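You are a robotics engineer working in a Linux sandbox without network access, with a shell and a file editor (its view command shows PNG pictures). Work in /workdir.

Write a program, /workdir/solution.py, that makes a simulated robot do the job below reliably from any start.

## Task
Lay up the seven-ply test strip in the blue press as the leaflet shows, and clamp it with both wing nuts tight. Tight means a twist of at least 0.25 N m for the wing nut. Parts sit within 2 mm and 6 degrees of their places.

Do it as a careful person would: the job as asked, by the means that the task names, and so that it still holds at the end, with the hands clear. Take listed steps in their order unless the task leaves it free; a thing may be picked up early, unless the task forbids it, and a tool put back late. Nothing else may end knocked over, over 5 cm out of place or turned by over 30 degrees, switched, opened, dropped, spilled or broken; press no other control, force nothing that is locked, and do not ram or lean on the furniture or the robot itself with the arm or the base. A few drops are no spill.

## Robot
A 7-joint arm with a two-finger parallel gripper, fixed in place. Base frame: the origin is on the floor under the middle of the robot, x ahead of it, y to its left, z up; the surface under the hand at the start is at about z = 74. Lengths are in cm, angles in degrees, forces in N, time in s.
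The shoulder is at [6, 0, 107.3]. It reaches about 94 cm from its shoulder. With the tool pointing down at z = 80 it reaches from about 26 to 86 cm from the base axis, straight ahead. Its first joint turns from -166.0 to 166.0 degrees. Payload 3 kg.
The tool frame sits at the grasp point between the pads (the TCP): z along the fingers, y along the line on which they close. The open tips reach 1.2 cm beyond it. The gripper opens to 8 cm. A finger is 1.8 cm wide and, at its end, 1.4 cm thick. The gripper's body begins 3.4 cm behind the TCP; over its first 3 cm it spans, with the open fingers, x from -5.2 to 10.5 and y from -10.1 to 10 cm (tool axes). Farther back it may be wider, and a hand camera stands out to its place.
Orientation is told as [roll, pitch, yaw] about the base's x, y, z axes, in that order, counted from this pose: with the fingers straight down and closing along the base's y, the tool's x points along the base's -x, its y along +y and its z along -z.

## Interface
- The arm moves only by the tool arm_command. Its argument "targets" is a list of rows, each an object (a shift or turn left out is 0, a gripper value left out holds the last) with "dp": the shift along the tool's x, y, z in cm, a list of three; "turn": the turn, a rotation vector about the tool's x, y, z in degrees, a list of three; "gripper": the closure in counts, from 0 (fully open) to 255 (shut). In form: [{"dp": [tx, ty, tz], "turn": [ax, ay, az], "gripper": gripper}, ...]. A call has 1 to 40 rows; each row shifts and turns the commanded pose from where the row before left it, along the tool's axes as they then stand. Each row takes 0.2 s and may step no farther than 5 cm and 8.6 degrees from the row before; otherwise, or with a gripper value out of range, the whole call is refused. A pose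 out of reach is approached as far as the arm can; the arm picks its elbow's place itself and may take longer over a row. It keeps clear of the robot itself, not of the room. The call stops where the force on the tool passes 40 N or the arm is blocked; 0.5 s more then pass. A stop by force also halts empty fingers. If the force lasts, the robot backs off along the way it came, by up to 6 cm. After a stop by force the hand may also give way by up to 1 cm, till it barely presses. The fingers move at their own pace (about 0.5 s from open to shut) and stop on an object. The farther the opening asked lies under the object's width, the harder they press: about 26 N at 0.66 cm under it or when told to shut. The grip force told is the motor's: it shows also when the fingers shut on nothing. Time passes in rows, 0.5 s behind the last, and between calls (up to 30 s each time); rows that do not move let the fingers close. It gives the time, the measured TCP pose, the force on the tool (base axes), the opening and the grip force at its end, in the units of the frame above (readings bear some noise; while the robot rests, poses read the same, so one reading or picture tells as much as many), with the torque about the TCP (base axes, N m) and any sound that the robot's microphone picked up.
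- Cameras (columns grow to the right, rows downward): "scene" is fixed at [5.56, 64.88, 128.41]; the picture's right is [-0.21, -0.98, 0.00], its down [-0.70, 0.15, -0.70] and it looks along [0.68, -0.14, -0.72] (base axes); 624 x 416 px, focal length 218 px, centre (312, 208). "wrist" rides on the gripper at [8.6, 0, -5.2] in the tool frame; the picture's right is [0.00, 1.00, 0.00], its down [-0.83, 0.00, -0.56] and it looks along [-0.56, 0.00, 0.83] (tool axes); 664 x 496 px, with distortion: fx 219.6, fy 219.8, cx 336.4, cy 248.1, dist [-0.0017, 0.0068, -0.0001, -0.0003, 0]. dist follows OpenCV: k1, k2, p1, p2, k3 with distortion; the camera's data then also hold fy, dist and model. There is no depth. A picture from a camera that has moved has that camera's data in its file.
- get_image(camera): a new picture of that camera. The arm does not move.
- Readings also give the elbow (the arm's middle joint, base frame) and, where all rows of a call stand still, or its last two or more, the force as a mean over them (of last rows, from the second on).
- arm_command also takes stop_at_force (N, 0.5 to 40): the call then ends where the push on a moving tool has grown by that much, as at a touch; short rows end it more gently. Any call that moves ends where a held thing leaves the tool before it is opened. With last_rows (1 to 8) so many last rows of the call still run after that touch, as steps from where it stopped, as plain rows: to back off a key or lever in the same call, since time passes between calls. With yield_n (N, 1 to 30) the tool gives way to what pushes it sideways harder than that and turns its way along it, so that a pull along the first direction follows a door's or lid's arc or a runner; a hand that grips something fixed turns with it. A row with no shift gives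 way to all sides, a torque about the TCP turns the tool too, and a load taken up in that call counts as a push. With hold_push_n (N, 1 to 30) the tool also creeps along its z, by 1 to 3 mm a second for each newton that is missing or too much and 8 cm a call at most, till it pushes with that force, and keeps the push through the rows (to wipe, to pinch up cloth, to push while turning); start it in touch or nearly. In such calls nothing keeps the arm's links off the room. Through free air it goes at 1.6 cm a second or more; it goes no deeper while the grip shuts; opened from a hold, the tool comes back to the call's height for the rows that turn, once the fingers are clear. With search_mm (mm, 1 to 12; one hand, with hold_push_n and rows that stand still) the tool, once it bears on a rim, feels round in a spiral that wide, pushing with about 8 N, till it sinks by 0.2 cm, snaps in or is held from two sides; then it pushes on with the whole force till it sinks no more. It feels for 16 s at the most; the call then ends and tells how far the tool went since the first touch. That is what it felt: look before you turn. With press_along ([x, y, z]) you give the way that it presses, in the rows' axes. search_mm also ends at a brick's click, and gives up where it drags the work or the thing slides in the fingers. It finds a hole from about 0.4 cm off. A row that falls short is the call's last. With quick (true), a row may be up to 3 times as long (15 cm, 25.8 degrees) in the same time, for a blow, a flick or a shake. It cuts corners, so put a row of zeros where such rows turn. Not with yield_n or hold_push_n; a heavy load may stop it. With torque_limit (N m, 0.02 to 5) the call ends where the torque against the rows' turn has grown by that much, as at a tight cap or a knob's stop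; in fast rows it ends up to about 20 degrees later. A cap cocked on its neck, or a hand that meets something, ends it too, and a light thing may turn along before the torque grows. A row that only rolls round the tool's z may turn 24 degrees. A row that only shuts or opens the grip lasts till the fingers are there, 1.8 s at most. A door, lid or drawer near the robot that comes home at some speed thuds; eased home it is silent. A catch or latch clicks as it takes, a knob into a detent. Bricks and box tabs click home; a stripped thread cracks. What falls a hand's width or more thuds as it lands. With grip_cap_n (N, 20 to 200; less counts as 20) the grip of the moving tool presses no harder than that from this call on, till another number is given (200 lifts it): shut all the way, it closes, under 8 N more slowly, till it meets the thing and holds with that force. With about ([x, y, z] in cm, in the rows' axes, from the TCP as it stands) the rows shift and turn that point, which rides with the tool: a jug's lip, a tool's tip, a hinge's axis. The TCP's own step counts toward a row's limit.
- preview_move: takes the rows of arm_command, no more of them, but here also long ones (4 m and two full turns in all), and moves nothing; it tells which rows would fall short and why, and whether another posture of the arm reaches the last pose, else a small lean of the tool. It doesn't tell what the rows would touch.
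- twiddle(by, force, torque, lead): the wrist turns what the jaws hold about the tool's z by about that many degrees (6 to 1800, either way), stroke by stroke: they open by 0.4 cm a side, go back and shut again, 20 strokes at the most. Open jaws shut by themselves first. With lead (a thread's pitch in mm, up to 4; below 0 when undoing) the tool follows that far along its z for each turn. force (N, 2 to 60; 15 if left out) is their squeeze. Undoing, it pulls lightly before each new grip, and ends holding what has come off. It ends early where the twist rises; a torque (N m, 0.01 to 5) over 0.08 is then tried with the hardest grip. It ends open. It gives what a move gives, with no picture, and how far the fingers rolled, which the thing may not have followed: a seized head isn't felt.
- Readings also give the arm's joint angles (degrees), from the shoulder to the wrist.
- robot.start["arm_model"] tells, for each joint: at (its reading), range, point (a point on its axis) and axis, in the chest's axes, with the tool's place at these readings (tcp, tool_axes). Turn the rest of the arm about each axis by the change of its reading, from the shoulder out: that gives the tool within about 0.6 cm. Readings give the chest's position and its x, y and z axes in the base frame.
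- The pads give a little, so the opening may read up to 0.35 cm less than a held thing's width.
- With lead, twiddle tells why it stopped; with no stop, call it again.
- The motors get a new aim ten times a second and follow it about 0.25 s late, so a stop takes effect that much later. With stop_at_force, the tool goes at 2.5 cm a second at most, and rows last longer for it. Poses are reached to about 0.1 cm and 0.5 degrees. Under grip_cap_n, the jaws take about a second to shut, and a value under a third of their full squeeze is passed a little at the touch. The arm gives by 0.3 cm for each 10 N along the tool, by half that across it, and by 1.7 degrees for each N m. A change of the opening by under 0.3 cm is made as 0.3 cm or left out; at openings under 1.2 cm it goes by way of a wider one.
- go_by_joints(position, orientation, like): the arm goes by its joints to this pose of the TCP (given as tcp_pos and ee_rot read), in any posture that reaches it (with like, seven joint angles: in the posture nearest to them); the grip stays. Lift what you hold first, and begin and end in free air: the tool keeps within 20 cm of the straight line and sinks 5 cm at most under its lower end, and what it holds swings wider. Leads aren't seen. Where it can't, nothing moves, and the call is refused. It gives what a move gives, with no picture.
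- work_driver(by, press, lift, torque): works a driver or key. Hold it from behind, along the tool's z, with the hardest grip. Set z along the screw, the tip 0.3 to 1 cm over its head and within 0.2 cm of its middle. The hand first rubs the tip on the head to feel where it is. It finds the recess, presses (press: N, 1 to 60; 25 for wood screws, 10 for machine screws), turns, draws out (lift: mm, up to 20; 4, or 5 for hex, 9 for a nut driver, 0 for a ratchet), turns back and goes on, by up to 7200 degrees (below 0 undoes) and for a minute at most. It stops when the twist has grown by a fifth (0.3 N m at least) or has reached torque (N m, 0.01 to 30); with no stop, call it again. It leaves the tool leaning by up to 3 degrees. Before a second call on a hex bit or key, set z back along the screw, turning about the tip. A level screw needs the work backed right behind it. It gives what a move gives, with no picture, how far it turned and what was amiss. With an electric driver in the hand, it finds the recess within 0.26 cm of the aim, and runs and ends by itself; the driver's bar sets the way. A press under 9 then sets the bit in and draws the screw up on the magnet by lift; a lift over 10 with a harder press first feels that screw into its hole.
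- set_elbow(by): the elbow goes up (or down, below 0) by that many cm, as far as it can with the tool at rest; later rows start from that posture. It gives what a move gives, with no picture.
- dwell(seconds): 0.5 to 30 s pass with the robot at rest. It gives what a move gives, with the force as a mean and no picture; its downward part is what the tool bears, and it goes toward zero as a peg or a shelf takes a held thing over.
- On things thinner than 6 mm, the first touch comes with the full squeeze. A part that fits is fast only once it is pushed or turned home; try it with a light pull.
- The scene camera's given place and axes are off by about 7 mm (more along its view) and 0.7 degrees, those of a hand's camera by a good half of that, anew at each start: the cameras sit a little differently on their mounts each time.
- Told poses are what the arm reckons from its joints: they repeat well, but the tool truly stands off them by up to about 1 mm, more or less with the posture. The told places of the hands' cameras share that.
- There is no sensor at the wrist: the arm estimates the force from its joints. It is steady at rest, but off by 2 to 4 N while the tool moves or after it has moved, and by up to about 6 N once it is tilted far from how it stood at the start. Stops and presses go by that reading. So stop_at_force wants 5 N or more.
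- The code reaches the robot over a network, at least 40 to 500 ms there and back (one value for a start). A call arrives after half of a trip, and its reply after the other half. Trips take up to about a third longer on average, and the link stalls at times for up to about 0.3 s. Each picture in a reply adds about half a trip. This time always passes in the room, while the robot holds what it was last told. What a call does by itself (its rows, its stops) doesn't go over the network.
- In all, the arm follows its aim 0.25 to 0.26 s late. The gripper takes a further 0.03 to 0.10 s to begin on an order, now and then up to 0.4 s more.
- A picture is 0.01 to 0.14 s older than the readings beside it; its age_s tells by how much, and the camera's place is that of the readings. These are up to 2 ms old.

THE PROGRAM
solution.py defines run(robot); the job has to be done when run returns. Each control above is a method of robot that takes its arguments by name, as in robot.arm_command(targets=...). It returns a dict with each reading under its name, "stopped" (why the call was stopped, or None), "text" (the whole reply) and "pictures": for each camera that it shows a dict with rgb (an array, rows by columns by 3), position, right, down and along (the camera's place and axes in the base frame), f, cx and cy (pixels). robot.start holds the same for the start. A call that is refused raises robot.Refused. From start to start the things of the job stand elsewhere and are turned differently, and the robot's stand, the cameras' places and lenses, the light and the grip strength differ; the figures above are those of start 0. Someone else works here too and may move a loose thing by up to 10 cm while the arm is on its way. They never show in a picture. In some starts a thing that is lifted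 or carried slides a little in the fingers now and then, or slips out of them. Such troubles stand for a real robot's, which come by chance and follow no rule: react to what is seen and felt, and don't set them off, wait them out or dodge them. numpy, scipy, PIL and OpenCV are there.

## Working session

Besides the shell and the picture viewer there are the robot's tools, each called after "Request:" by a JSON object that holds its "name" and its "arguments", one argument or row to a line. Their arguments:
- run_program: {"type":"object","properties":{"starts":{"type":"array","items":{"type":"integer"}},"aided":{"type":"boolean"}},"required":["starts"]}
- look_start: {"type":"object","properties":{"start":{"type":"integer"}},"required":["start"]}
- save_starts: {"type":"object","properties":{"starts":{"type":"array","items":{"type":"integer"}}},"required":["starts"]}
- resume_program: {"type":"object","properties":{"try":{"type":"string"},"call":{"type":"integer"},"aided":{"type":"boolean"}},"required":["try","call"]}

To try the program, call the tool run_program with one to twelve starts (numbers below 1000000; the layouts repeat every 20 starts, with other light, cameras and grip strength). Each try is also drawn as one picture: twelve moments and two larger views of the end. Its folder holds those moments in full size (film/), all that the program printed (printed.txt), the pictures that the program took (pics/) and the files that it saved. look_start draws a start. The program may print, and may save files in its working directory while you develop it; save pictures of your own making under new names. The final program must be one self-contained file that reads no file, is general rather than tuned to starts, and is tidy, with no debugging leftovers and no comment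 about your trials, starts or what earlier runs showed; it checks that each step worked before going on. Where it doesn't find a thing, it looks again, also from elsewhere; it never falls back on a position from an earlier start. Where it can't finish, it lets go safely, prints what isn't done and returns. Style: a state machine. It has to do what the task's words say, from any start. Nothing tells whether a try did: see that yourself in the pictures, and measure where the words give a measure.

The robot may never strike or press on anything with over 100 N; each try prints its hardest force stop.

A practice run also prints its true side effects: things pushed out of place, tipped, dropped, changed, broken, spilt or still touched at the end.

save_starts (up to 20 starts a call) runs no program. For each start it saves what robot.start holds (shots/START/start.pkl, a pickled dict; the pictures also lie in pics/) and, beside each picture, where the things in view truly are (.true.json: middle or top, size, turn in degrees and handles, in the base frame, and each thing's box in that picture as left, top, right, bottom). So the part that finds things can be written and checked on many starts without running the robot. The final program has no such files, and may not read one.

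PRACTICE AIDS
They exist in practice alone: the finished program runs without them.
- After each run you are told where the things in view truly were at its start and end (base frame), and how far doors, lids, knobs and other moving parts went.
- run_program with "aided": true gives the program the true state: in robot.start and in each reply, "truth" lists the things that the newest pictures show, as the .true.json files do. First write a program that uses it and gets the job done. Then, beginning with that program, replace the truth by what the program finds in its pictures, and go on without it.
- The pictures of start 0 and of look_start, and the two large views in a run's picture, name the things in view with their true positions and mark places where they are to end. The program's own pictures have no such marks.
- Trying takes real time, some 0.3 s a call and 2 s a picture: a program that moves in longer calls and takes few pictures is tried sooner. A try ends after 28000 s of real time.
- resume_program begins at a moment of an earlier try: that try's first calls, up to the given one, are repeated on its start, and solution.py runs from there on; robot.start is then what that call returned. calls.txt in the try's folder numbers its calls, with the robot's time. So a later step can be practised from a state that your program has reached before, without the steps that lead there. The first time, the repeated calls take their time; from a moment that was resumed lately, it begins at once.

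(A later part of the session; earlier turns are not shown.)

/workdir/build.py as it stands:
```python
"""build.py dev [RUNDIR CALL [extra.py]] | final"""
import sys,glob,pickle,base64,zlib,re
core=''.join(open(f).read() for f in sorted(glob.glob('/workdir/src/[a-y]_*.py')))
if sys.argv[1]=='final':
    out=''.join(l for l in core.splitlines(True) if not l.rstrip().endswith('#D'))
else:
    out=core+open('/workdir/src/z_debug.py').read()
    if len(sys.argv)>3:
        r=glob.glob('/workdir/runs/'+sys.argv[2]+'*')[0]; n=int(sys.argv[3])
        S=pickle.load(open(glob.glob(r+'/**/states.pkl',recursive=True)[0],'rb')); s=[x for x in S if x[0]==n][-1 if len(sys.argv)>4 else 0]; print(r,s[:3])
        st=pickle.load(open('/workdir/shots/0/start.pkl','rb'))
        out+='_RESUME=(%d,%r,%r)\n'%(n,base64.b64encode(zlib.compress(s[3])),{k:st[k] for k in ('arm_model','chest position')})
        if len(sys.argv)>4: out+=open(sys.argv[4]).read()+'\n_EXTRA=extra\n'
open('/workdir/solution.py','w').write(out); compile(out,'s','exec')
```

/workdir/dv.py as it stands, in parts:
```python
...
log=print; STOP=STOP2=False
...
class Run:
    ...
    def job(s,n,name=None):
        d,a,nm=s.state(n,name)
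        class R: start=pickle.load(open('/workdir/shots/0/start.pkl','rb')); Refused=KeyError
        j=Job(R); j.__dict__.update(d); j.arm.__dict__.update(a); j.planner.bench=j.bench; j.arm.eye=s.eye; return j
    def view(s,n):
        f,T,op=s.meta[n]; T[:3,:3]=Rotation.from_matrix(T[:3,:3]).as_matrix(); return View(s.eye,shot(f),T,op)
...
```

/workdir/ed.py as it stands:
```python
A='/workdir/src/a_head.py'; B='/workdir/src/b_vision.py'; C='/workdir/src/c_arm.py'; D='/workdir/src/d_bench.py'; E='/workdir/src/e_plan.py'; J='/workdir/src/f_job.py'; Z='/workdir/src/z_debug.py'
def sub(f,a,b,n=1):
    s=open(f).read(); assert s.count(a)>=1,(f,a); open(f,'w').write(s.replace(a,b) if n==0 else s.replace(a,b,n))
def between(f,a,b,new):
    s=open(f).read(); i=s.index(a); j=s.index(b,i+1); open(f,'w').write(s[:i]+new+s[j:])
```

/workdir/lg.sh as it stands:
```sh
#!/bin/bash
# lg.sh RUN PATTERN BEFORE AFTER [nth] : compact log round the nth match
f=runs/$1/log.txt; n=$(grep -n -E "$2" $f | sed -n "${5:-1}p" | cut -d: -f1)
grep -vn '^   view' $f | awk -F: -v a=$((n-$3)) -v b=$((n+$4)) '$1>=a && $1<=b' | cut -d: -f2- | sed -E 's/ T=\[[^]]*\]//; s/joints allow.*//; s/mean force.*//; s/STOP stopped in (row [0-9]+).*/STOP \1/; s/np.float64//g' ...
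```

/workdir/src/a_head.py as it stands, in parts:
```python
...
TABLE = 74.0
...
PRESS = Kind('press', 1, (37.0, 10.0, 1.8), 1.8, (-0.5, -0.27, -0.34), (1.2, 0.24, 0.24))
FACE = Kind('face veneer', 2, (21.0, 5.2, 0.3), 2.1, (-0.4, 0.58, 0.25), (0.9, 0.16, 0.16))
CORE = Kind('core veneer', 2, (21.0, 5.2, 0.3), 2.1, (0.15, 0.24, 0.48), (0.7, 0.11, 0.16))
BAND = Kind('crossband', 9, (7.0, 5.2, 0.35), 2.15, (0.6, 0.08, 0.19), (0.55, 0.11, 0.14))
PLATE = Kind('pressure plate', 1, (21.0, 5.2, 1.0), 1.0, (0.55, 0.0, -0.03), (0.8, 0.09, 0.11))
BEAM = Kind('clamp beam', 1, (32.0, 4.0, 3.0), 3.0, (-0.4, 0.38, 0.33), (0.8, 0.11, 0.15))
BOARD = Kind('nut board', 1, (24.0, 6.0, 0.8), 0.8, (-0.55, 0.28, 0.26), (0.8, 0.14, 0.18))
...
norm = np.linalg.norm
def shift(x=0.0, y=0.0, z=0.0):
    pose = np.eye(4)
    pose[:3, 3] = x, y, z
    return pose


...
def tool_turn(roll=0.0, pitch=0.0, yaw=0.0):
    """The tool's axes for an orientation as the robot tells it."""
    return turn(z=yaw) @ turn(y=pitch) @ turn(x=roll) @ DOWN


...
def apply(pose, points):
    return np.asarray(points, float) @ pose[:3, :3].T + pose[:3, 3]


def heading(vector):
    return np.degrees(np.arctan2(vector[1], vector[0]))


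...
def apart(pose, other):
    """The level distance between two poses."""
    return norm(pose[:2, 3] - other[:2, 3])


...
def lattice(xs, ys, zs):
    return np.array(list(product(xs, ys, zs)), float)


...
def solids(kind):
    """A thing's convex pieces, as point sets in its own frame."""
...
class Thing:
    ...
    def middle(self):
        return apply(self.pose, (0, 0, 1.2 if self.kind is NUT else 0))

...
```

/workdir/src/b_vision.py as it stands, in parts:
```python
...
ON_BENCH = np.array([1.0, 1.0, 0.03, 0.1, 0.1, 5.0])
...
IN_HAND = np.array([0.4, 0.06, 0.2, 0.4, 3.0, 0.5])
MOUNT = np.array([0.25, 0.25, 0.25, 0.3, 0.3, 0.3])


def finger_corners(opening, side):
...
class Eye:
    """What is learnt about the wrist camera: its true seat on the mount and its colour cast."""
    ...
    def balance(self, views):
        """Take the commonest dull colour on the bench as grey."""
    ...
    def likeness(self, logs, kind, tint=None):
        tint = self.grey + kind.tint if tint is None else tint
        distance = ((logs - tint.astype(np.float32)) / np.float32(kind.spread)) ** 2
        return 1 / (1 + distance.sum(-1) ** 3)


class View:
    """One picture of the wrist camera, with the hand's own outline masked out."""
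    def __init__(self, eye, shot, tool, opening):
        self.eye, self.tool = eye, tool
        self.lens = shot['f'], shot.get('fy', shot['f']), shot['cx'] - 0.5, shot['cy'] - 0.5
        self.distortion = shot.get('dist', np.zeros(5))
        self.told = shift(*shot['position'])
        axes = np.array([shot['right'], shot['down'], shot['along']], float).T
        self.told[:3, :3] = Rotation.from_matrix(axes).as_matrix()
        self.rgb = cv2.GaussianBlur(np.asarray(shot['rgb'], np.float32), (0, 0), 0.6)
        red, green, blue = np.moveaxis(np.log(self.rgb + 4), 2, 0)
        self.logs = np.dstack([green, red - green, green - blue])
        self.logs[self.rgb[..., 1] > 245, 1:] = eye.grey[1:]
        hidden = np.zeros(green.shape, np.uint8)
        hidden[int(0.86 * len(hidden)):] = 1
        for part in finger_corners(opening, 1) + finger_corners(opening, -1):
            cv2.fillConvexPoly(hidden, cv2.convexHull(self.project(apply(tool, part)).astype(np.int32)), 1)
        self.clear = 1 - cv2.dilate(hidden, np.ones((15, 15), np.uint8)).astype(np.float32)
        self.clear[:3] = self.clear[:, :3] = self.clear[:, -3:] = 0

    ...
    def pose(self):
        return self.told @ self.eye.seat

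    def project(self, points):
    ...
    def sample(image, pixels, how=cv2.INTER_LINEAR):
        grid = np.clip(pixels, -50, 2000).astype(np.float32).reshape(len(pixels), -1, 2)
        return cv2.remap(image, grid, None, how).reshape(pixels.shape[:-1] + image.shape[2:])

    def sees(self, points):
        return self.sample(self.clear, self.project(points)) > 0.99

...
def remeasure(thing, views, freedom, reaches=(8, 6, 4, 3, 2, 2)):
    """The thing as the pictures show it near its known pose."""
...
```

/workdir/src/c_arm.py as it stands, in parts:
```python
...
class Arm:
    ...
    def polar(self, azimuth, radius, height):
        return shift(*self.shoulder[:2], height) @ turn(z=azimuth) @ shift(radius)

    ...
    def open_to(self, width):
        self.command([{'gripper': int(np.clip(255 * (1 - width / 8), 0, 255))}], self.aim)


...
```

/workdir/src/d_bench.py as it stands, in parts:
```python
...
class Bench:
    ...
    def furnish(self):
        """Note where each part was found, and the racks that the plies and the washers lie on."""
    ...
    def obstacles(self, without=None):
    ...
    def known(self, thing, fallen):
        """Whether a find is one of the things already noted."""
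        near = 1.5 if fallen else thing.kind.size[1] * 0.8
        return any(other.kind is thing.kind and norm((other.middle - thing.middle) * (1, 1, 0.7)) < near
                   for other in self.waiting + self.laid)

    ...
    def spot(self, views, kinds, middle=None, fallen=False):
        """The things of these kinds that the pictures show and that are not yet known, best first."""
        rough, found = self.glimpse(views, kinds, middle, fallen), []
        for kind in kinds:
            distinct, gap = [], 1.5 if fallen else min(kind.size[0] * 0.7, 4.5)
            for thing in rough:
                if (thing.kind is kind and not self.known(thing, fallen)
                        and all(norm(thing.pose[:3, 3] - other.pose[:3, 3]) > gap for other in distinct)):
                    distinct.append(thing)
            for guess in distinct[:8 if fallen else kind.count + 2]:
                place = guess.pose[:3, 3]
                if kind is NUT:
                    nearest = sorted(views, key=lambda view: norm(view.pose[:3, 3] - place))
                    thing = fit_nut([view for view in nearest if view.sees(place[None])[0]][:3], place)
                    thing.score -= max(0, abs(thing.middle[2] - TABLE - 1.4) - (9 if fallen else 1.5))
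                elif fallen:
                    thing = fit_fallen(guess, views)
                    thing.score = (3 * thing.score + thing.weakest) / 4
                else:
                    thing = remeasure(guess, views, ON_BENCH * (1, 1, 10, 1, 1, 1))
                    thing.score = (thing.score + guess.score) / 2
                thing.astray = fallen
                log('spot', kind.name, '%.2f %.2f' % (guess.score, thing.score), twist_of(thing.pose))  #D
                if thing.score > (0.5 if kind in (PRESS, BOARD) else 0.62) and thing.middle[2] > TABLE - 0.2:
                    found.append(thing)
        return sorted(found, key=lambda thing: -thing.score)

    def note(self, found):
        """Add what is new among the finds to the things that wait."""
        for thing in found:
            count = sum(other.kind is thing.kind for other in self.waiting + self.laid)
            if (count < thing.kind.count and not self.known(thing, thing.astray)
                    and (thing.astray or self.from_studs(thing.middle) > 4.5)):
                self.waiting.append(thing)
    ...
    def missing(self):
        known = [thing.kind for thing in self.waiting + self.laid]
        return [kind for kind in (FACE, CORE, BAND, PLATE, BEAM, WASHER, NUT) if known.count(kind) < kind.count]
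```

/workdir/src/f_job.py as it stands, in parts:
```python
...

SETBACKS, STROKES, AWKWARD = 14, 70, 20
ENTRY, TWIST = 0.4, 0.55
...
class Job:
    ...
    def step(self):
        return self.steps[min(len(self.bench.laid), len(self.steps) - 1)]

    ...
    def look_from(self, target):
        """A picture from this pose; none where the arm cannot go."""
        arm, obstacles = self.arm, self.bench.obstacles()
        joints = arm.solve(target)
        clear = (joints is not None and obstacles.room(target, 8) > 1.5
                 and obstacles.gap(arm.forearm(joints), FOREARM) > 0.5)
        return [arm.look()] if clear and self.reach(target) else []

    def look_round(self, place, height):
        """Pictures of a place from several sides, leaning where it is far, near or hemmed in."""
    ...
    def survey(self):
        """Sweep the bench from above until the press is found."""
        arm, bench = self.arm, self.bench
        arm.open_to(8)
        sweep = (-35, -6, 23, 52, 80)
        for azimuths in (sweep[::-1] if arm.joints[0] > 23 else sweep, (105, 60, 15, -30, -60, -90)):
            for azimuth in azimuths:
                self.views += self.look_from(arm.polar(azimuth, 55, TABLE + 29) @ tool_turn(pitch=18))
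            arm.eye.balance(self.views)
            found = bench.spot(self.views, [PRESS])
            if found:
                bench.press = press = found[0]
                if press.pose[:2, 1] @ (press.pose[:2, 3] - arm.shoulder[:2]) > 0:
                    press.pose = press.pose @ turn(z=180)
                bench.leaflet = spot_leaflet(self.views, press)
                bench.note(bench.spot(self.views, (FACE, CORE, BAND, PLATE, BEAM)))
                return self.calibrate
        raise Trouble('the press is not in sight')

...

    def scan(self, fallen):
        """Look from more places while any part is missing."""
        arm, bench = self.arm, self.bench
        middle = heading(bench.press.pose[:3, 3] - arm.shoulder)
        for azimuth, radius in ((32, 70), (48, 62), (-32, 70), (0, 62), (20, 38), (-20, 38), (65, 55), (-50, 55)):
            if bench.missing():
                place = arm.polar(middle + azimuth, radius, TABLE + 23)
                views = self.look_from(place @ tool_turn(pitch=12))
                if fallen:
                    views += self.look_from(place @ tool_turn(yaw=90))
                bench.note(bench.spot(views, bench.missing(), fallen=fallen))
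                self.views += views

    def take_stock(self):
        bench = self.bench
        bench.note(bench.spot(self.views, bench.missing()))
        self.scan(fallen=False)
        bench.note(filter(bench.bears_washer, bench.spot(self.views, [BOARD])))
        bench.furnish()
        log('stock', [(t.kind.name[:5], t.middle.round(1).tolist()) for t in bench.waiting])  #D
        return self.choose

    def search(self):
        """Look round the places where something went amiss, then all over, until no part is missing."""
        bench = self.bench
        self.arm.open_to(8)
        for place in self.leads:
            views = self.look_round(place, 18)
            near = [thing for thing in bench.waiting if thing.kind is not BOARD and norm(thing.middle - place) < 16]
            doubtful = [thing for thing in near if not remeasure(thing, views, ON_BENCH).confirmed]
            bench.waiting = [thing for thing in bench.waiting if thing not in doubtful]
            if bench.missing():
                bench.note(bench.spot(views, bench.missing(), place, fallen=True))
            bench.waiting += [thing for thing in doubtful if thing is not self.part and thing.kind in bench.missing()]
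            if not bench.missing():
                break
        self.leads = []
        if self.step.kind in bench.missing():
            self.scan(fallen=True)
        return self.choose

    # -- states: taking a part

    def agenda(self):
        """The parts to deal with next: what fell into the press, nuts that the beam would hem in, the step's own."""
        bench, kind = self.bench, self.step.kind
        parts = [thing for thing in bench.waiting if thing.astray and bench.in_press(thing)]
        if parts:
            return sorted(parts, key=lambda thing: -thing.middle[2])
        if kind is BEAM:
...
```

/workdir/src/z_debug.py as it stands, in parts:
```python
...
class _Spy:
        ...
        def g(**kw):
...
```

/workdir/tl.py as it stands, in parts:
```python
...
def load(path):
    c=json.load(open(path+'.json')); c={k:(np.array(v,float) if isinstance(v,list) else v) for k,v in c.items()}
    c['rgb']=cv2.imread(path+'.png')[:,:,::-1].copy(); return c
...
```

View /workdir/v/m.png

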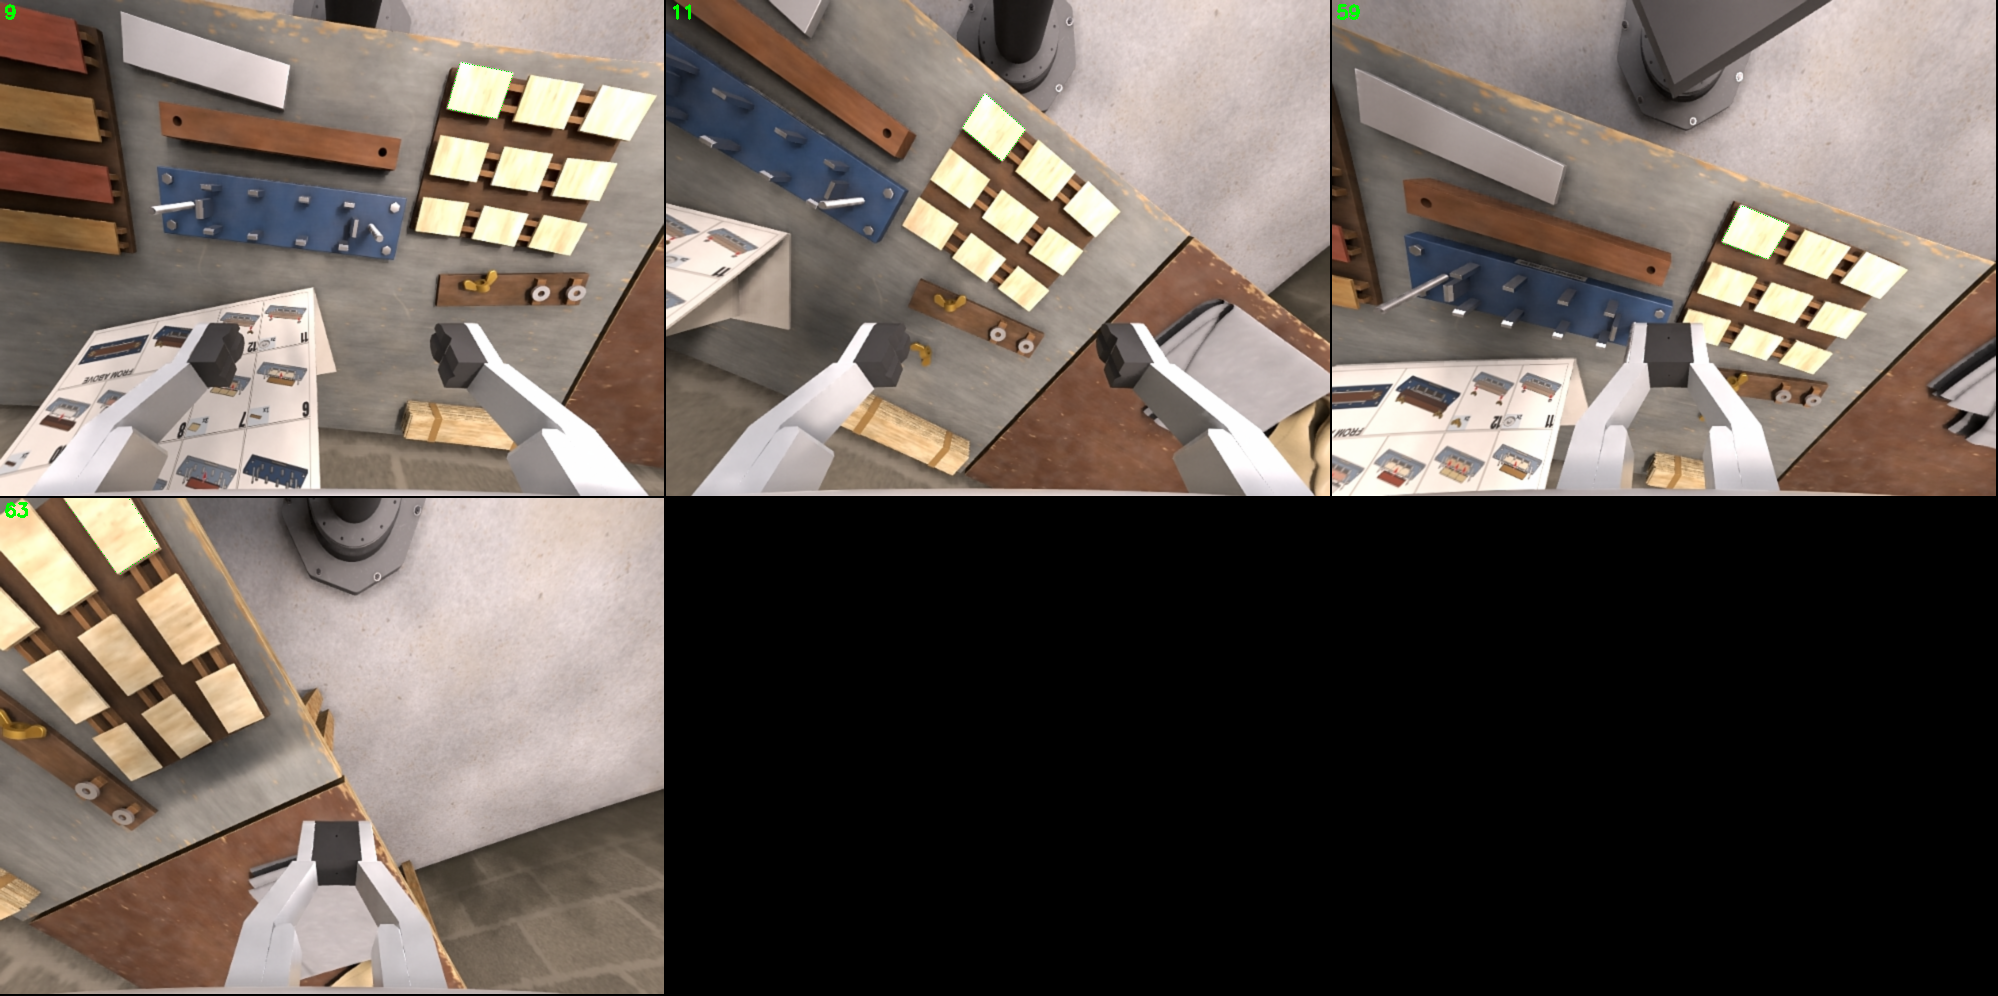

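```bash
cd /workdir && cat > t7.py <<'E'
"""crossband / all-kinds spotting on the first 12 views of old runs"""
from dv import *
import dv,sys,os
dv.log=lambda *a:0
part=int(sys.argv[1]); kinds=[globals()[k] for k in sys.argv[2].split(',')]
names=sorted(os.path.basename(p) for p in glob.glob('runs/03[0-3]_*') if os.path.exists(p+'/states.pkl'))[part::2]
for nm in names:
    r=Run(nm); ks=sorted(r.meta)[:12]; views=[r.view(k) for k in ks]
    j=r.job(10**9); homes=j.bench.homes; j=r.job(10**9,'take_stock'); b=j.bench; b.waiting=[]
    out=''
    for kind in kinds:
        f=b.spot(views[:5],[kind]); true=[t.score for t in f if any(h.kind is kind and apart(h.pose,t.pose)<1.5 for h in homes)]
        false=[(round(float(t.score),2),t.middle.round().tolist()) for t in f if not any(h.kind is kind and apart(h.pose,t.pose)<1.5 for h in homes)]
        out+=' | %d min %.2f %s'%(len(true),min(true+[9]),false or '')
    print(nm,out,flush=True)
E
(python t7.py 0 BAND > /tmp/a0 & python t7.py 1 BAND > /tmp/a1 & wait); sort /tmp/a0 /tmp/a1 > /tmp/before
cat > p.py <<'E'
from ed import *
sub(B,'''        tint = self.grey + kind.tint if tint is None else tint
        distance = ((logs - tint.astype(np.float32)) / np.float32(kind.spread)) ** 2
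''','''        """How like the kind's colour the tints are; the pale crossbands lose their hue in bright light."""
        tint = self.grey + kind.tint if tint is None else tint
        distance = ((logs - tint.astype(np.float32)) / np.float32(kind.spread)) ** 2
        if kind is BAND:
            distance[..., 1:] *= np.clip((np.log(BLEACHED) - logs[..., :1]) / 0.1, 0, 1)
''')
sub(B,"self.logs[self.rgb[..., 1] > 245, 1:]","self.logs[self.rgb[..., 1] > BLEACHED, 1:]")
sub(B,"MOUNT = np.array([0.25, 0.25, 0.25, 0.3, 0.3, 0.3])\n","MOUNT = np.array([0.25, 0.25, 0.25, 0.3, 0.3, 0.3])\nBLEACHED = 245\n")
E
python p.py; (python t7.py 0 BAND > /tmp/a0 & python t7.py 1 BAND > /tmp/a1 & wait); sort /tmp/a0 /tmp/a1 > /tmp/after; paste /tmp/before <(cut -d'|' -f2 /tmp/after)
```

```text
030_start102  | 9 min 0.99 	 9 min 0.99 
030_start107  | 9 min 0.86 	 9 min 0.98 
030_start108  | 8 min 0.95 	 8 min 0.95 
030_start110  | 9 min 0.82 	 9 min 0.84 
030_start111  | 9 min 0.99 	 9 min 0.99 
030_start112  | 9 min 0.96 	 9 min 0.98 
030_start113  | 9 min 0.80 	 9 min 0.99 
030_start115  | 9 min 1.00 	 9 min 1.00 
030_start117  | 9 min 0.82 	 9 min 0.82 
030_start118  | 9 min 0.99 	 9 min 0.99 
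030_start124  | 9 min 0.82 	 9 min 0.82 
030_start136  | 9 min 0.95 	 9 min 0.95 
032_start200  | 9 min 0.97 	 9 min 0.97 
032_start201  | 9 min 0.99 	 9 min 0.99 
032_start202  | 9 min 0.99 	 9 min 0.99 
032_start203  | 9 min 0.98 	 9 min 0.98 
032_start204  | 9 min 0.99 	 9 min 0.99 
032_start205  | 9 min 1.00 	 9 min 1.00 
032_start206  | 9 min 0.98 	 9 min 0.98 
032_start209  | 9 min 0.99 	 9 min 0.99 
032_start216  | 9 min 0.91 	 9 min 0.91 
032_start224  | 9 min 0.86 	 9 min 0.86 
033_start207  | 9 min 1.00 	 9 min 1.00 
033_start208  | 9 min 0.99 	 9 min 0.99 
033_start210  | 8 min 0.92 	 8 min 0.92 
033_start211  | 1 min 0.72 	 8 min 0.98 [(0.98, [14.0, 41.0, 76.0])]
033_start212  | 9 min 0.97 	 9 min 0.97 
033_start213  | 9 min 0.99 	 9 min 0.99 
033_start214  | 9 min 0.99 	 9 min 0.99 [(0.63, [94.0, -20.0, 76.0])]
033_start215  | 9 min 0.96 	 9 min 0.96 
033_start217  | 9 min 0.85 [(0.7, [88.0, 24.0, 77.0])]	 9 min 0.85 [(0.7, [88.0, 24.0, 77.0])]
033_start218  | 9 min 0.97 	 9 min 0.99 
033_start219  | 9 min 0.86 	 9 min 0.86 
033_start229  | 9 min 0.99 	 9 min 0.99 
```

```bash
cd /workdir && cat > p.py <<'E'
from ed import *
sub(D,"""                if thing.score > (0.5 if kind in (PRESS, BOARD) else 0.62) and thing.middle[2] > TABLE - 0.2:
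                    found.append(thing)
        return sorted(found, key=lambda thing: -thing.score)

    def note(self, found):
        \"\"\"Add what is new among the finds to the things that wait.\"\"\"
        for thing in found:
            count = sum(other.kind is thing.kind for other in self.waiting + self.laid)
            if (count < thing.kind.count and not self.known(thing, thing.astray)
""","""                if thing.score > (0.5 if kind in (PRESS, BOARD) else 0.62) and self.rests(thing):
                    found.append(thing)
        return sorted(found, key=lambda thing: -thing.score)

    def rests(self, thing):
        \"\"\"Whether a find is neither sunk in the bench nor, if it is taken to have fallen, afloat in the air.\"\"\"
        gap = self.obstacles().gap(apply(thing.pose, np.vstack(solids(thing.kind)))) if thing.astray else 0
        return thing.middle[2] > TABLE - 0.2 and gap < 2.0

    def note(self, found, least=0.0):
        \"\"\"Add what is new among the finds to the things that wait, the surest first.\"\"\"
        for thing in sorted(found, key=lambda thing: -thing.score):
            count = sum(other.kind is thing.kind for other in self.waiting + self.laid)
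            if (count < thing.kind.count and thing.score > least and not self.known(thing, thing.astray)
""")
between(J,'    def scan(self, fallen):','    # -- states: taking a part','''    def scan(self, fallen):
        """Look from more places while any part is missing; gives the finds, of which only the sure ones are noted."""
        arm, bench, finds = self.arm, self.bench, []
        middle = heading(bench.press.pose[:3, 3] - arm.shoulder)
        for azimuth, radius in ((32, 70), (48, 62), (-32, 70), (0, 62), (20, 38), (-20, 38), (65, 55), (-50, 55)):
            if bench.missing():
                place = arm.polar(middle + azimuth, radius, TABLE + 23)
                views = self.look_from(place @ tool_turn(pitch=12))
                if fallen:
                    views += self.look_from(place @ tool_turn(yaw=90))
                finds += bench.spot(views, bench.missing(), fallen=fallen)
                bench.note(finds, SURE)
                self.views += views
        return finds

    def take_stock(self):
        bench = self.bench
        self.arm.open_to(8)
        finds = bench.spot(self.views, bench.missing())
        bench.note(finds, SURE)
        bench.note(finds + self.scan(fallen=False))
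        bench.note(filter(bench.bears_washer, bench.spot(self.views, [BOARD])))
        bench.furnish()
        log('stock', [(t.kind.name[:5], t.middle.round(1).tolist()) for t in bench.waiting])  #D
        return self.choose

    def search(self):
        """Look round the places where something went amiss, then all over, until no part is missing."""
        bench, finds = self.bench, []
        self.arm.open_to(8)
        for place in self.leads:
            views = self.look_round(place, 18)
            near = [thing for thing in bench.waiting if thing.kind is not BOARD and norm(thing.middle - place) < 16]
            doubtful = [thing for thing in near if not remeasure(thing, views, ON_BENCH).confirmed]
            bench.waiting = [thing for thing in bench.waiting if thing not in doubtful]
            if bench.missing():
                finds += bench.spot(views, bench.missing(), place, fallen=True)
                bench.note(finds, SURE if doubtful == [] else 0)
            bench.waiting += [thing for thing in doubtful if thing is not self.part and thing.kind in bench.missing()]
            if not bench.missing():
                break
        self.leads = []
        if self.setbacks % 3:
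            bench.note(finds)
        if self.step.kind in bench.missing():
            bench.note(finds + self.scan(fallen=True))
        return self.choose

''')
sub(J,"SETBACKS, STROKES, AWKWARD = 14, 70, 20","SETBACKS, STROKES, AWKWARD, SURE = 14, 70, 20, 0.78")
E
python p.py; grep -h "^  spot" runs/03[0-3]_*/log.txt | awk '{n=$2; i=3; if ($3 !~ /^[0-9]/) {n=$2"_"$3; i=4}; s=$(i+1); b=int(s*20)/20; if (s>0.55) c[n" "b]++} END{for(k in c) print k, c[k]}' | sort | awk '{a[$1]=a[$1]" "$2":"$3} END{for(k in a) print k,a[k]}'
```

```text
pressure_plate  0.6:2 0.7:3 0.75:1 0.8:3 0.85:4 0.9:11 0.95:8 1:23
press  0.65:1 0.7:3 0.75:10 0.8:11 0.85:9
face_veneer  0.6:4 0.65:5 0.7:5 0.75:6 0.8:7 0.85:7 0.9:17 0.95:16 1:1
core_veneer  0.55:7 0.6:6 0.65:5 0.7:7 0.75:9 0.8:12 0.85:6 0.9:14 0.95:41 1:92
washer  0.6:1 0.9:12 0.95:56
wing_nut  0.65:2 0.7:5 0.75:30 0.8:40 0.85:45 0.9:46
nut_board  0.55:3 0.6:5 0.65:8 0.7:6 0.75:12
crossband  0.55:6 0.6:18 0.65:10 0.7:9 0.75:17 0.8:18 0.85:33 0.9:69 0.95:113 1:64
clamp_beam  0.65:2 0.7:4 0.75:2 0.8:4 0.85:17 0.9:7 0.95:12
```

```bash
cd /workdir && cat > p.py <<'E'
from ed import *
sub(J,"bench.note(finds, SURE if doubtful == [] else 0)","bench.note(finds, SURE)")
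sub(J,"""        bench = self.bench
        self.arm.open_to(8)
        finds = bench.spot(self.views, bench.missing())
""","""        bench = self.bench
        finds = bench.spot(self.views, bench.missing())
""")
sub(D,"""                    found.append(thing)
        return sorted(found, key=lambda thing: -thing.score)
""","""                    found.append(thing)
        return sorted(found, key=lambda thing: -thing.score)
""")
E
python p.py; (python t7.py 0 FACE,CORE,PLATE,BEAM > /tmp/a0 & python t7.py 1 FACE,CORE,PLATE,BEAM > /tmp/a1 & wait); sort /tmp/a0 /tmp/a1 | sed 's/min //g'; W=150 ./lg.sh 033_start213 'TROUBLE' 6 3 1;  W=150 ./lg.sh 033_start213 'TROUBLE' 6 3 2
```

```text
030_start102  | 2 0.73  | 2 0.73  | 1 1.00 [(0.63, [34.0, 30.0, 75.0])] | 1 0.98 
030_start107  | 2 0.73  | 2 0.74  | 1 1.00 [(0.66, [-4.0, 67.0, 75.0])] | 1 0.97 
030_start108  | 2 0.99  | 2 0.98  | 1 1.00  | 1 0.95 
030_start110  | 2 0.98  | 2 0.93  | 1 1.00  | 1 0.97 
030_start111  | 2 0.95  | 2 0.72  | 1 1.00  | 1 0.97 
030_start112  | 2 0.99  | 2 0.99  | 1 1.00  | 1 0.96 
030_start113  | 2 0.98  | 2 0.74  | 1 1.00  | 1 0.98 
030_start115  | 2 0.71  | 1 1.00  | 1 1.00  | 1 0.95 
030_start117  | 2 0.99  | 2 0.99  | 0 9.00  | 1 0.97 
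030_start118  | 2 0.99  | 2 0.84  | 1 0.80  | 1 0.98 
030_start124  | 2 0.68  | 2 0.71  | 1 0.97  | 1 0.96 
030_start136  | 2 0.91  | 2 0.76  | 1 0.99  | 1 0.96 
032_start200  | 2 0.85  | 2 0.69  | 1 0.94  | 1 0.92 
032_start201  | 2 0.75  | 2 0.69  | 1 0.99  | 1 0.98 
032_start202  | 2 0.72  | 2 0.74  | 1 1.00  | 1 0.98 
032_start203  | 2 0.98  | 2 0.98  | 1 1.00  | 1 0.97 
032_start204  | 2 0.64  | 1 0.90  | 1 0.98  | 1 0.97 
032_start205  | 2 0.98  | 2 1.00  | 1 0.74  | 1 0.97 
032_start206  | 2 0.94  | 2 0.74  | 1 1.00  | 1 0.97 
032_start209  | 2 0.71  | 2 0.68  | 1 1.00  | 1 0.98 
032_start216  | 2 0.94  | 2 0.77  | 1 0.96  | 1 0.89 
032_start224  | 2 0.68  | 2 0.69  | 1 0.99  | 1 0.98 
033_start207  | 2 0.70  | 2 0.73  | 1 1.00 [(0.64, [-5.0, 67.0, 75.0])] | 1 0.96 
033_start208  | 2 0.98  | 2 0.99  | 1 0.99  | 1 0.95 
033_start210  | 2 0.93  | 2 0.78  | 1 1.00  | 1 0.95 
033_start211  | 2 0.98  | 2 0.73  | 1 0.99 [(0.7, [19.0, 48.0, 76.0])] | 1 0.96 
033_start212  | 2 0.99  | 2 0.83  | 1 1.00  | 1 0.93 
033_start213  | 2 0.91  | 1 1.00 [(0.73, [84.0, 9.0, 76.0])] | 1 1.00  | 1 0.98 
033_start214  | 2 0.97  | 2 0.76  | 1 0.99  | 1 0.98 
033_start215  | 2 0.72  | 2 0.74  | 1 1.00  | 1 0.96 
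033_start217  | 2 0.97  | 2 1.00  | 0 9.00  | 1 0.97 
033_start218  | 2 0.99  | 2 0.95  | 1 0.73  | 1 0.97 
033_start219  | 2 0.85  | 2 0.70  | 1 1.00  | 1 0.95 
033_start229  | 2 0.70  | 2 0.75  | 1 1.00  | 1 0.97 
== approach [8 laid] after call 253 t=477 cpu=79
   #254 go_ t=483 p=[82.99, 10.32, 87.58] r=[0.1, 0.0, 116.1] F=[-1.7, 1.6, -0.5] w=0.00 g=22  
   #255 arm t=484 p=[82.99, 10.33, 87.57] r=[0.1, 0.0, 116.1] F=[-1.7, 1.6, -0.4] w=6.66 g=0  
  locate [ 82.4   12.02  76.1   -0.02  -0.05 116.29] 0.44166666666666665 [(15, 0.0), (40, 0.85), (15, 0.07), (40, 0.85), (0, 0)]
  TROUBLE the core veneer is not where it was
== recover [8 laid] after call 256 t=484 cpu=79
   #257 dwe t=486 p=[82.99, 10.33, 87.57] r=[0.1, 0.0, 116.1] F=[-1.8, 1.7, -0.4] w=6.66 g=0  
== search [8 laid] after call 257 t=486 cpu=79
== approach [14 laid] after call 422 t=757 cpu=104
   #423 go_ t=760 p=[43.44, 25.12, 87.6] r=[-2.9, 0.1, 138.2] F=[0.4, -0.3, -0.5] w=2.64 g=0  
   #424 arm t=761 p=[43.44, 25.11, 87.6] r=[-2.9, 0.1, 138.2] F=[0.4, -0.4, -0.6] w=5.43 g=0  
  locate [ 39.98  28.47  76.87   0.07  -0.05 137.96] 0.30166666666666664 [(12, 0.0), (40, 0.72), (12, 0.08), (40, 0.7), (19, 0.0)]
  TROUBLE the clamp beam is not where it was
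== recover [14 laid] after call 425 t=761 cpu=104
   #426 dwe t=762 p=[43.44, 25.11, 87.6] r=[-2.9, 0.1, 138.2] F=[0.4, -0.4, -0.7] w=5.43 g=0  
== search [14 laid] after call 426 t=762 cpu=104
```

```bash
cd /workdir && cat > p.py <<'E'
from ed import *
sub(J,"bench.note(bench.spot(self.views, (FACE, CORE, BAND, PLATE, BEAM)))","bench.note(bench.spot(self.views, (FACE, CORE, BAND, PLATE, BEAM)), SURE)")
E
python p.py; python build.py dev; ls shots | wc -l
```

```text
20
```

Request:
{"name": "save_starts", "arguments": {
  "starts": [300,301,302,303,304,305,306,307,308,309,310,311,312,313,314,315,316,317,318,319]
}}

```text
shots/300: start.pkl, pics/000_scene.true.json, pics/000_wrist.true.json
shots/301: start.pkl, pics/000_scene.true.json, pics/000_wrist.true.json
shots/302: start.pkl, pics/000_scene.true.json, pics/000_wrist.true.json
shots/303: start.pkl, pics/000_scene.true.json, pics/000_wrist.true.json
shots/304: start.pkl, pics/000_scene.true.json, pics/000_wrist.true.json
shots/305: start.pkl, pics/000_scene.true.json, pics/000_wrist.true.json
shots/306: start.pkl, pics/000_scene.true.json, pics/000_wrist.true.json
shots/307: start.pkl, pics/000_scene.true.json, pics/000_wrist.true.json
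shots/308: start.pkl, pics/000_scene.true.json, pics/000_wrist.true.json
shots/309: start.pkl, pics/000_scene.true.json, pics/000_wrist.true.json
shots/310: start.pkl, pics/000_scene.true.json, pics/000_wrist.true.json
shots/311: start.pkl, pics/000_scene.true.json, pics/000_wrist.true.json
shots/312: start.pkl, pics/000_scene.true.json, pics/000_wrist.true.json
shots/313: start.pkl, pics/000_scene.true.json, pics/000_wrist.true.json
shots/314: start.pkl, pics/000_scene.true.json, pics/000_wrist.true.json
shots/315: start.pkl, pics/000_scene.true.json, pics/000_wrist.true.json
shots/316: start.pkl, pics/000_scene.true.json, pics/000_wrist.true.json
shots/317: start.pkl, pics/000_scene.true.json, pics/000_wrist.true.json
shots/318: start.pkl, pics/000_scene.true.json, pics/000_wrist.true.json
shots/319: start.pkl, pics/000_scene.true.json, pics/000_wrist.true.json
```

Request:
{"name": "save_starts", "arguments": {
  "starts": [320,321,322,323,324,325,326,327,328,329,330,331,332,333,334,335,336,337,338,339]
}}

```text
shots/320: start.pkl, pics/000_scene.true.json, pics/000_wrist.true.json
shots/321: start.pkl, pics/000_scene.true.json, pics/000_wrist.true.json
shots/322: start.pkl, pics/000_scene.true.json, pics/000_wrist.true.json
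shots/323: start.pkl, pics/000_scene.true.json, pics/000_wrist.true.json
shots/324: start.pkl, pics/000_scene.true.json, pics/000_wrist.true.json
shots/325: start.pkl, pics/000_scene.true.json, pics/000_wrist.true.json
shots/326: start.pkl, pics/000_scene.true.json, pics/000_wrist.true.json
shots/327: start.pkl, pics/000_scene.true.json, pics/000_wrist.true.json
shots/328: start.pkl, pics/000_scene.true.json, pics/000_wrist.true.json
shots/329: start.pkl, pics/000_scene.true.json, pics/000_wrist.true.json
shots/330: start.pkl, pics/000_scene.true.json, pics/000_wrist.true.json
shots/331: start.pkl, pics/000_scene.true.json, pics/000_wrist.true.json
shots/332: start.pkl, pics/000_scene.true.json, pics/000_wrist.true.json
shots/333: start.pkl, pics/000_scene.true.json, pics/000_wrist.true.json
shots/334: start.pkl, pics/000_scene.true.json, pics/000_wrist.true.json
shots/335: start.pkl, pics/000_scene.true.json, pics/000_wrist.true.json
shots/336: start.pkl, pics/000_scene.true.json, pics/000_wrist.true.json
shots/337: start.pkl, pics/000_scene.true.json, pics/000_wrist.true.json
shots/338: start.pkl, pics/000_scene.true.json, pics/000_wrist.true.json
shots/339: start.pkl, pics/000_scene.true.json, pics/000_wrist.true.json
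```

Request:
{"name": "save_starts", "arguments": {
  "starts": [340,341,342,343,344,345,346,347,348,349,350,351,352,353,354,355,356,357,358,359]
}}

```text
shots/340: start.pkl, pics/000_scene.true.json, pics/000_wrist.true.json
shots/341: start.pkl, pics/000_scene.true.json, pics/000_wrist.true.json
shots/342: start.pkl, pics/000_scene.true.json, pics/000_wrist.true.json
shots/343: start.pkl, pics/000_scene.true.json, pics/000_wrist.true.json
shots/344: start.pkl, pics/000_scene.true.json, pics/000_wrist.true.json
shots/345: start.pkl, pics/000_scene.true.json, pics/000_wrist.true.json
shots/346: start.pkl, pics/000_scene.true.json, pics/000_wrist.true.json
shots/347: start.pkl, pics/000_scene.true.json, pics/000_wrist.true.json
shots/348: start.pkl, pics/000_scene.true.json, pics/000_wrist.true.json
shots/349: start.pkl, pics/000_scene.true.json, pics/000_wrist.true.json
shots/350: start.pkl, pics/000_scene.true.json, pics/000_wrist.true.json
shots/351: start.pkl, pics/000_scene.true.json, pics/000_wrist.true.json
shots/352: start.pkl, pics/000_scene.true.json, pics/000_wrist.true.json
shots/353: start.pkl, pics/000_scene.true.json, pics/000_wrist.true.json
shots/354: start.pkl, pics/000_scene.true.json, pics/000_wrist.true.json
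shots/355: start.pkl, pics/000_scene.true.json, pics/000_wrist.true.json
shots/356: start.pkl, pics/000_scene.true.json, pics/000_wrist.true.json
shots/357: start.pkl, pics/000_scene.true.json, pics/000_wrist.true.json
shots/358: start.pkl, pics/000_scene.true.json, pics/000_wrist.true.json
shots/359: start.pkl, pics/000_scene.true.json, pics/000_wrist.true.json
```

Request:
{"name": "save_starts", "arguments": {
  "starts": [360,361,362,363,364,365,366,367,368,369,370,371,372,373,374,375,376,377,378,379]
}}

```text
shots/360: start.pkl, pics/000_scene.true.json, pics/000_wrist.true.json
shots/361: start.pkl, pics/000_scene.true.json, pics/000_wrist.true.json
shots/362: start.pkl, pics/000_scene.true.json, pics/000_wrist.true.json
shots/363: start.pkl, pics/000_scene.true.json, pics/000_wrist.true.json
shots/364: start.pkl, pics/000_scene.true.json, pics/000_wrist.true.json
shots/365: start.pkl, pics/000_scene.true.json, pics/000_wrist.true.json
shots/366: start.pkl, pics/000_scene.true.json, pics/000_wrist.true.json
shots/367: start.pkl, pics/000_scene.true.json, pics/000_wrist.true.json
shots/368: start.pkl, pics/000_scene.true.json, pics/000_wrist.true.json
shots/369: start.pkl, pics/000_scene.true.json, pics/000_wrist.true.json
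shots/370: start.pkl, pics/000_scene.true.json, pics/000_wrist.true.json
shots/371: start.pkl, pics/000_scene.true.json, pics/000_wrist.true.json
shots/372: start.pkl, pics/000_scene.true.json, pics/000_wrist.true.json
shots/373: start.pkl, pics/000_scene.true.json, pics/000_wrist.true.json
shots/374: start.pkl, pics/000_scene.true.json, pics/000_wrist.true.json
shots/375: start.pkl, pics/000_scene.true.json, pics/000_wrist.true.json
shots/376: start.pkl, pics/000_scene.true.json, pics/000_wrist.true.json
shots/377: start.pkl, pics/000_scene.true.json, pics/000_wrist.true.json
shots/378: start.pkl, pics/000_scene.true.json, pics/000_wrist.true.json
shots/379: start.pkl, pics/000_scene.true.json, pics/000_wrist.true.json
```

```bash
cd /workdir && head -c 500 shots/300/pics/000_wrist.true.json; echo; cat > t8.py <<'E'
from dv import *
import os
rows=[]
for s in sorted(int(x) for x in os.listdir('shots')):
    st=pickle.load(open('shots/%d/start.pkl'%s,'rb')); sh=st['pictures']['wrist']
    tool=shift(*st['tcp_pos'])@tool_turn(*st['ee_rot']); eye=Eye(); v=View(eye,sh,tool,8)
    tr=json.load(open('shots/%d/pics/000_wrist.true.json'%s)); tr=tr if isinstance(tr,list) else tr.get('things',tr)
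    try: eye.balance([v])
    except Exception as e: pass
    v=View(eye,sh,tool,8)
    rgb=np.asarray(sh['rgb'],np.float32); g=rgb.mean(2)
    noise=np.median(abs(g-cv2.medianBlur(g,3))[100:380])
    noise=np.percentile(abs(g-cv2.GaussianBlur(g,(0,0),1))[100:380],30)
    sharp=np.percentile(abs(cv2.Laplacian(cv2.GaussianBlur(g,(0,0),.6),cv2.CV_32F)),99.5)/np.percentile(abs(cv2.Laplacian(cv2.GaussianBlur(g,(0,0),2),cv2.CV_32F)),99.5)
    lk={}
    for t in tr:
        for k in (FACE,CORE,BAND,PLATE,BEAM):
            if t['name']==k.name:
                p=np.array(t.get('middle') or t.get('top'),float)+(0,0,k.size[2]/2)
                if v.sees(p[None])[0]:
                    px=v.project(p[None]+lattice((-.6,0,.6),(-.6,0,.6),[0])); lk.setdefault(k.name,[]).append(float(np.median(eye.likeness(v.sample(v.logs,px),k))))
    rows.append((s,g[:400].mean(),(rgb[:400,:,1]>245).mean(),eye.grey[1],eye.grey[2],noise,sharp,*[np.median(lk.get(k.name,[np.nan])) for k in (FACE,CORE,BAND,PLATE,BEAM)]))
R=np.array(rows); np.save('/tmp/R.npy',R)
for c,n in enumerate('mean sat rg gb noise sharp face core band plate beam'.split(),1):
    ok=R[~np.isnan(R[:,c])]; o=ok[np.argsort(ok[:,c])]
    print(n,'lo',[(int(r[0]),round(r[c],2)) for r in o[:4].tolist()],'med',round(np.median(o[:,c]),2),'hi',[(int(r[0]),round(r[c],2)) for r in o[-4:].tolist()])
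E
python t8.py
```

```text
{"time_s": 0.0, "things": [{"name": "face veneer", "centre": [66.5, -4.2, 75.9], "size": [21.0, 5.2, 0.3], "yaw": -51.0, "tilt": 0, "foot_top_z": [75.8, 76.1], "box": [230, 249, 315, 311]}, {"name": "crossband", "centre": [10.2, 50.8, 76.0], "size": [7.0, 5.2, 0.4], "yaw": -43.0, "tilt": 0, "foot_top_z": [75.8, 76.2]}, {"name": "crossband", "centre": [17.2, 44.8, 76.0], "size": [7.0, 5.2, 0.4], "yaw": -41.0, "tilt": 0, "foot_top_z": [75.8, 76.2]}, {"name": "crossband", "centre": [24.2, 38.8, 76.
mean lo [(3, 73.06), (365, 73.7), (367, 76.27), (318, 79.56)] med 106.28 hi [(360, 141.26), (312, 145.51), (372, 146.66), (343, 155.26)]
sat lo [(0, 0.0), (1, 0.0), (2, 0.0), (3, 0.0)] med 0.0 hi [(347, 0.08), (343, 0.08), (372, 0.09), (312, 0.09)]
rg lo [(321, -0.03), (301, -0.01), (19, -0.0), (349, 0.0)] med 0.07 hi [(358, 0.13), (328, 0.13), (313, 0.15), (302, 0.15)]
gb lo [(321, -0.01), (19, 0.0), (379, 0.01), (14, 0.02)] med 0.09 hi [(337, 0.16), (328, 0.17), (11, 0.18), (7, 0.18)]
noise lo [(336, 0.32), (328, 0.32), (353, 0.33), (314, 0.33)] med 0.55 hi [(304, 0.87), (321, 0.88), (355, 0.88), (331, 0.94)]
sharp lo [(353, 3.1), (333, 3.2), (323, 3.29), (335, 3.29)] med 4.85 hi [(321, 6.86), (378, 6.89), (4, 7.1), (343, 8.12)]
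face lo [] med nan hi []
core lo [] med nan hi []
band lo [] med nan hi []
plate lo [] med nan hi []
beam lo [] med nan hi []
numpy/_core/fromnumeric.py:3860: RuntimeWarning: Mean of empty slice.
  return _methods._mean(a, axis=axis, dtype=dtype,
numpy/_core/_methods.py:144: RuntimeWarning: invalid value encountered in scalar divide
  ret = ret.dtype.type(ret / rcount)
```

```bash
cd /workdir && sed -i "s/p=np.array(t.get('middle') or t.get('top'),float)/p=np.array(t['centre'],float)/" t8.py && python t8.py 2>/dev/null | tail -5; python - <<'E'
import numpy as np
R=np.load('/tmp/R.npy')
for c,n in zip(range(7,12),'face core band plate beam'.split()):
    x=R[:,c]; print(n,(~np.isnan(x)).sum(),[(int(s),round(v,2)) for s,v in zip(R[:,0].tolist(),x.tolist()) if v<0.6])
E
```

```text
face lo [(343, 0.85), (360, 0.98), (372, 0.98), (3, 0.98)] med 1.0 hi [(368, 1.0), (354, 1.0), (316, 1.0), (300, 1.0)]
core lo [(343, 0.59), (3, 0.92), (321, 0.94), (355, 0.94)] med 1.0 hi [(379, 1.0), (9, 1.0), (4, 1.0), (340, 1.0)]
band lo [(3, 0.93), (301, 0.94), (343, 0.97), (351, 0.98)] med 1.0 hi [(344, 1.0), (379, 1.0), (4, 1.0), (341, 1.0)]
plate lo [(321, 0.06), (339, 0.57), (316, 0.63), (361, 0.7)] med 1.0 hi [(11, 1.0), (310, 1.0), (354, 1.0), (302, 1.0)]
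beam lo [(321, 0.44), (14, 0.82), (3, 0.9), (367, 0.94)] med 1.0 hi [(358, 1.0), (346, 1.0), (379, 1.0), (10, 1.0)]
face 99 []
core 94 [(343, 0.59)]
band 58 []
plate 82 [(321, 0.06), (339, 0.57)]
beam 85 [(321, 0.44)]
```

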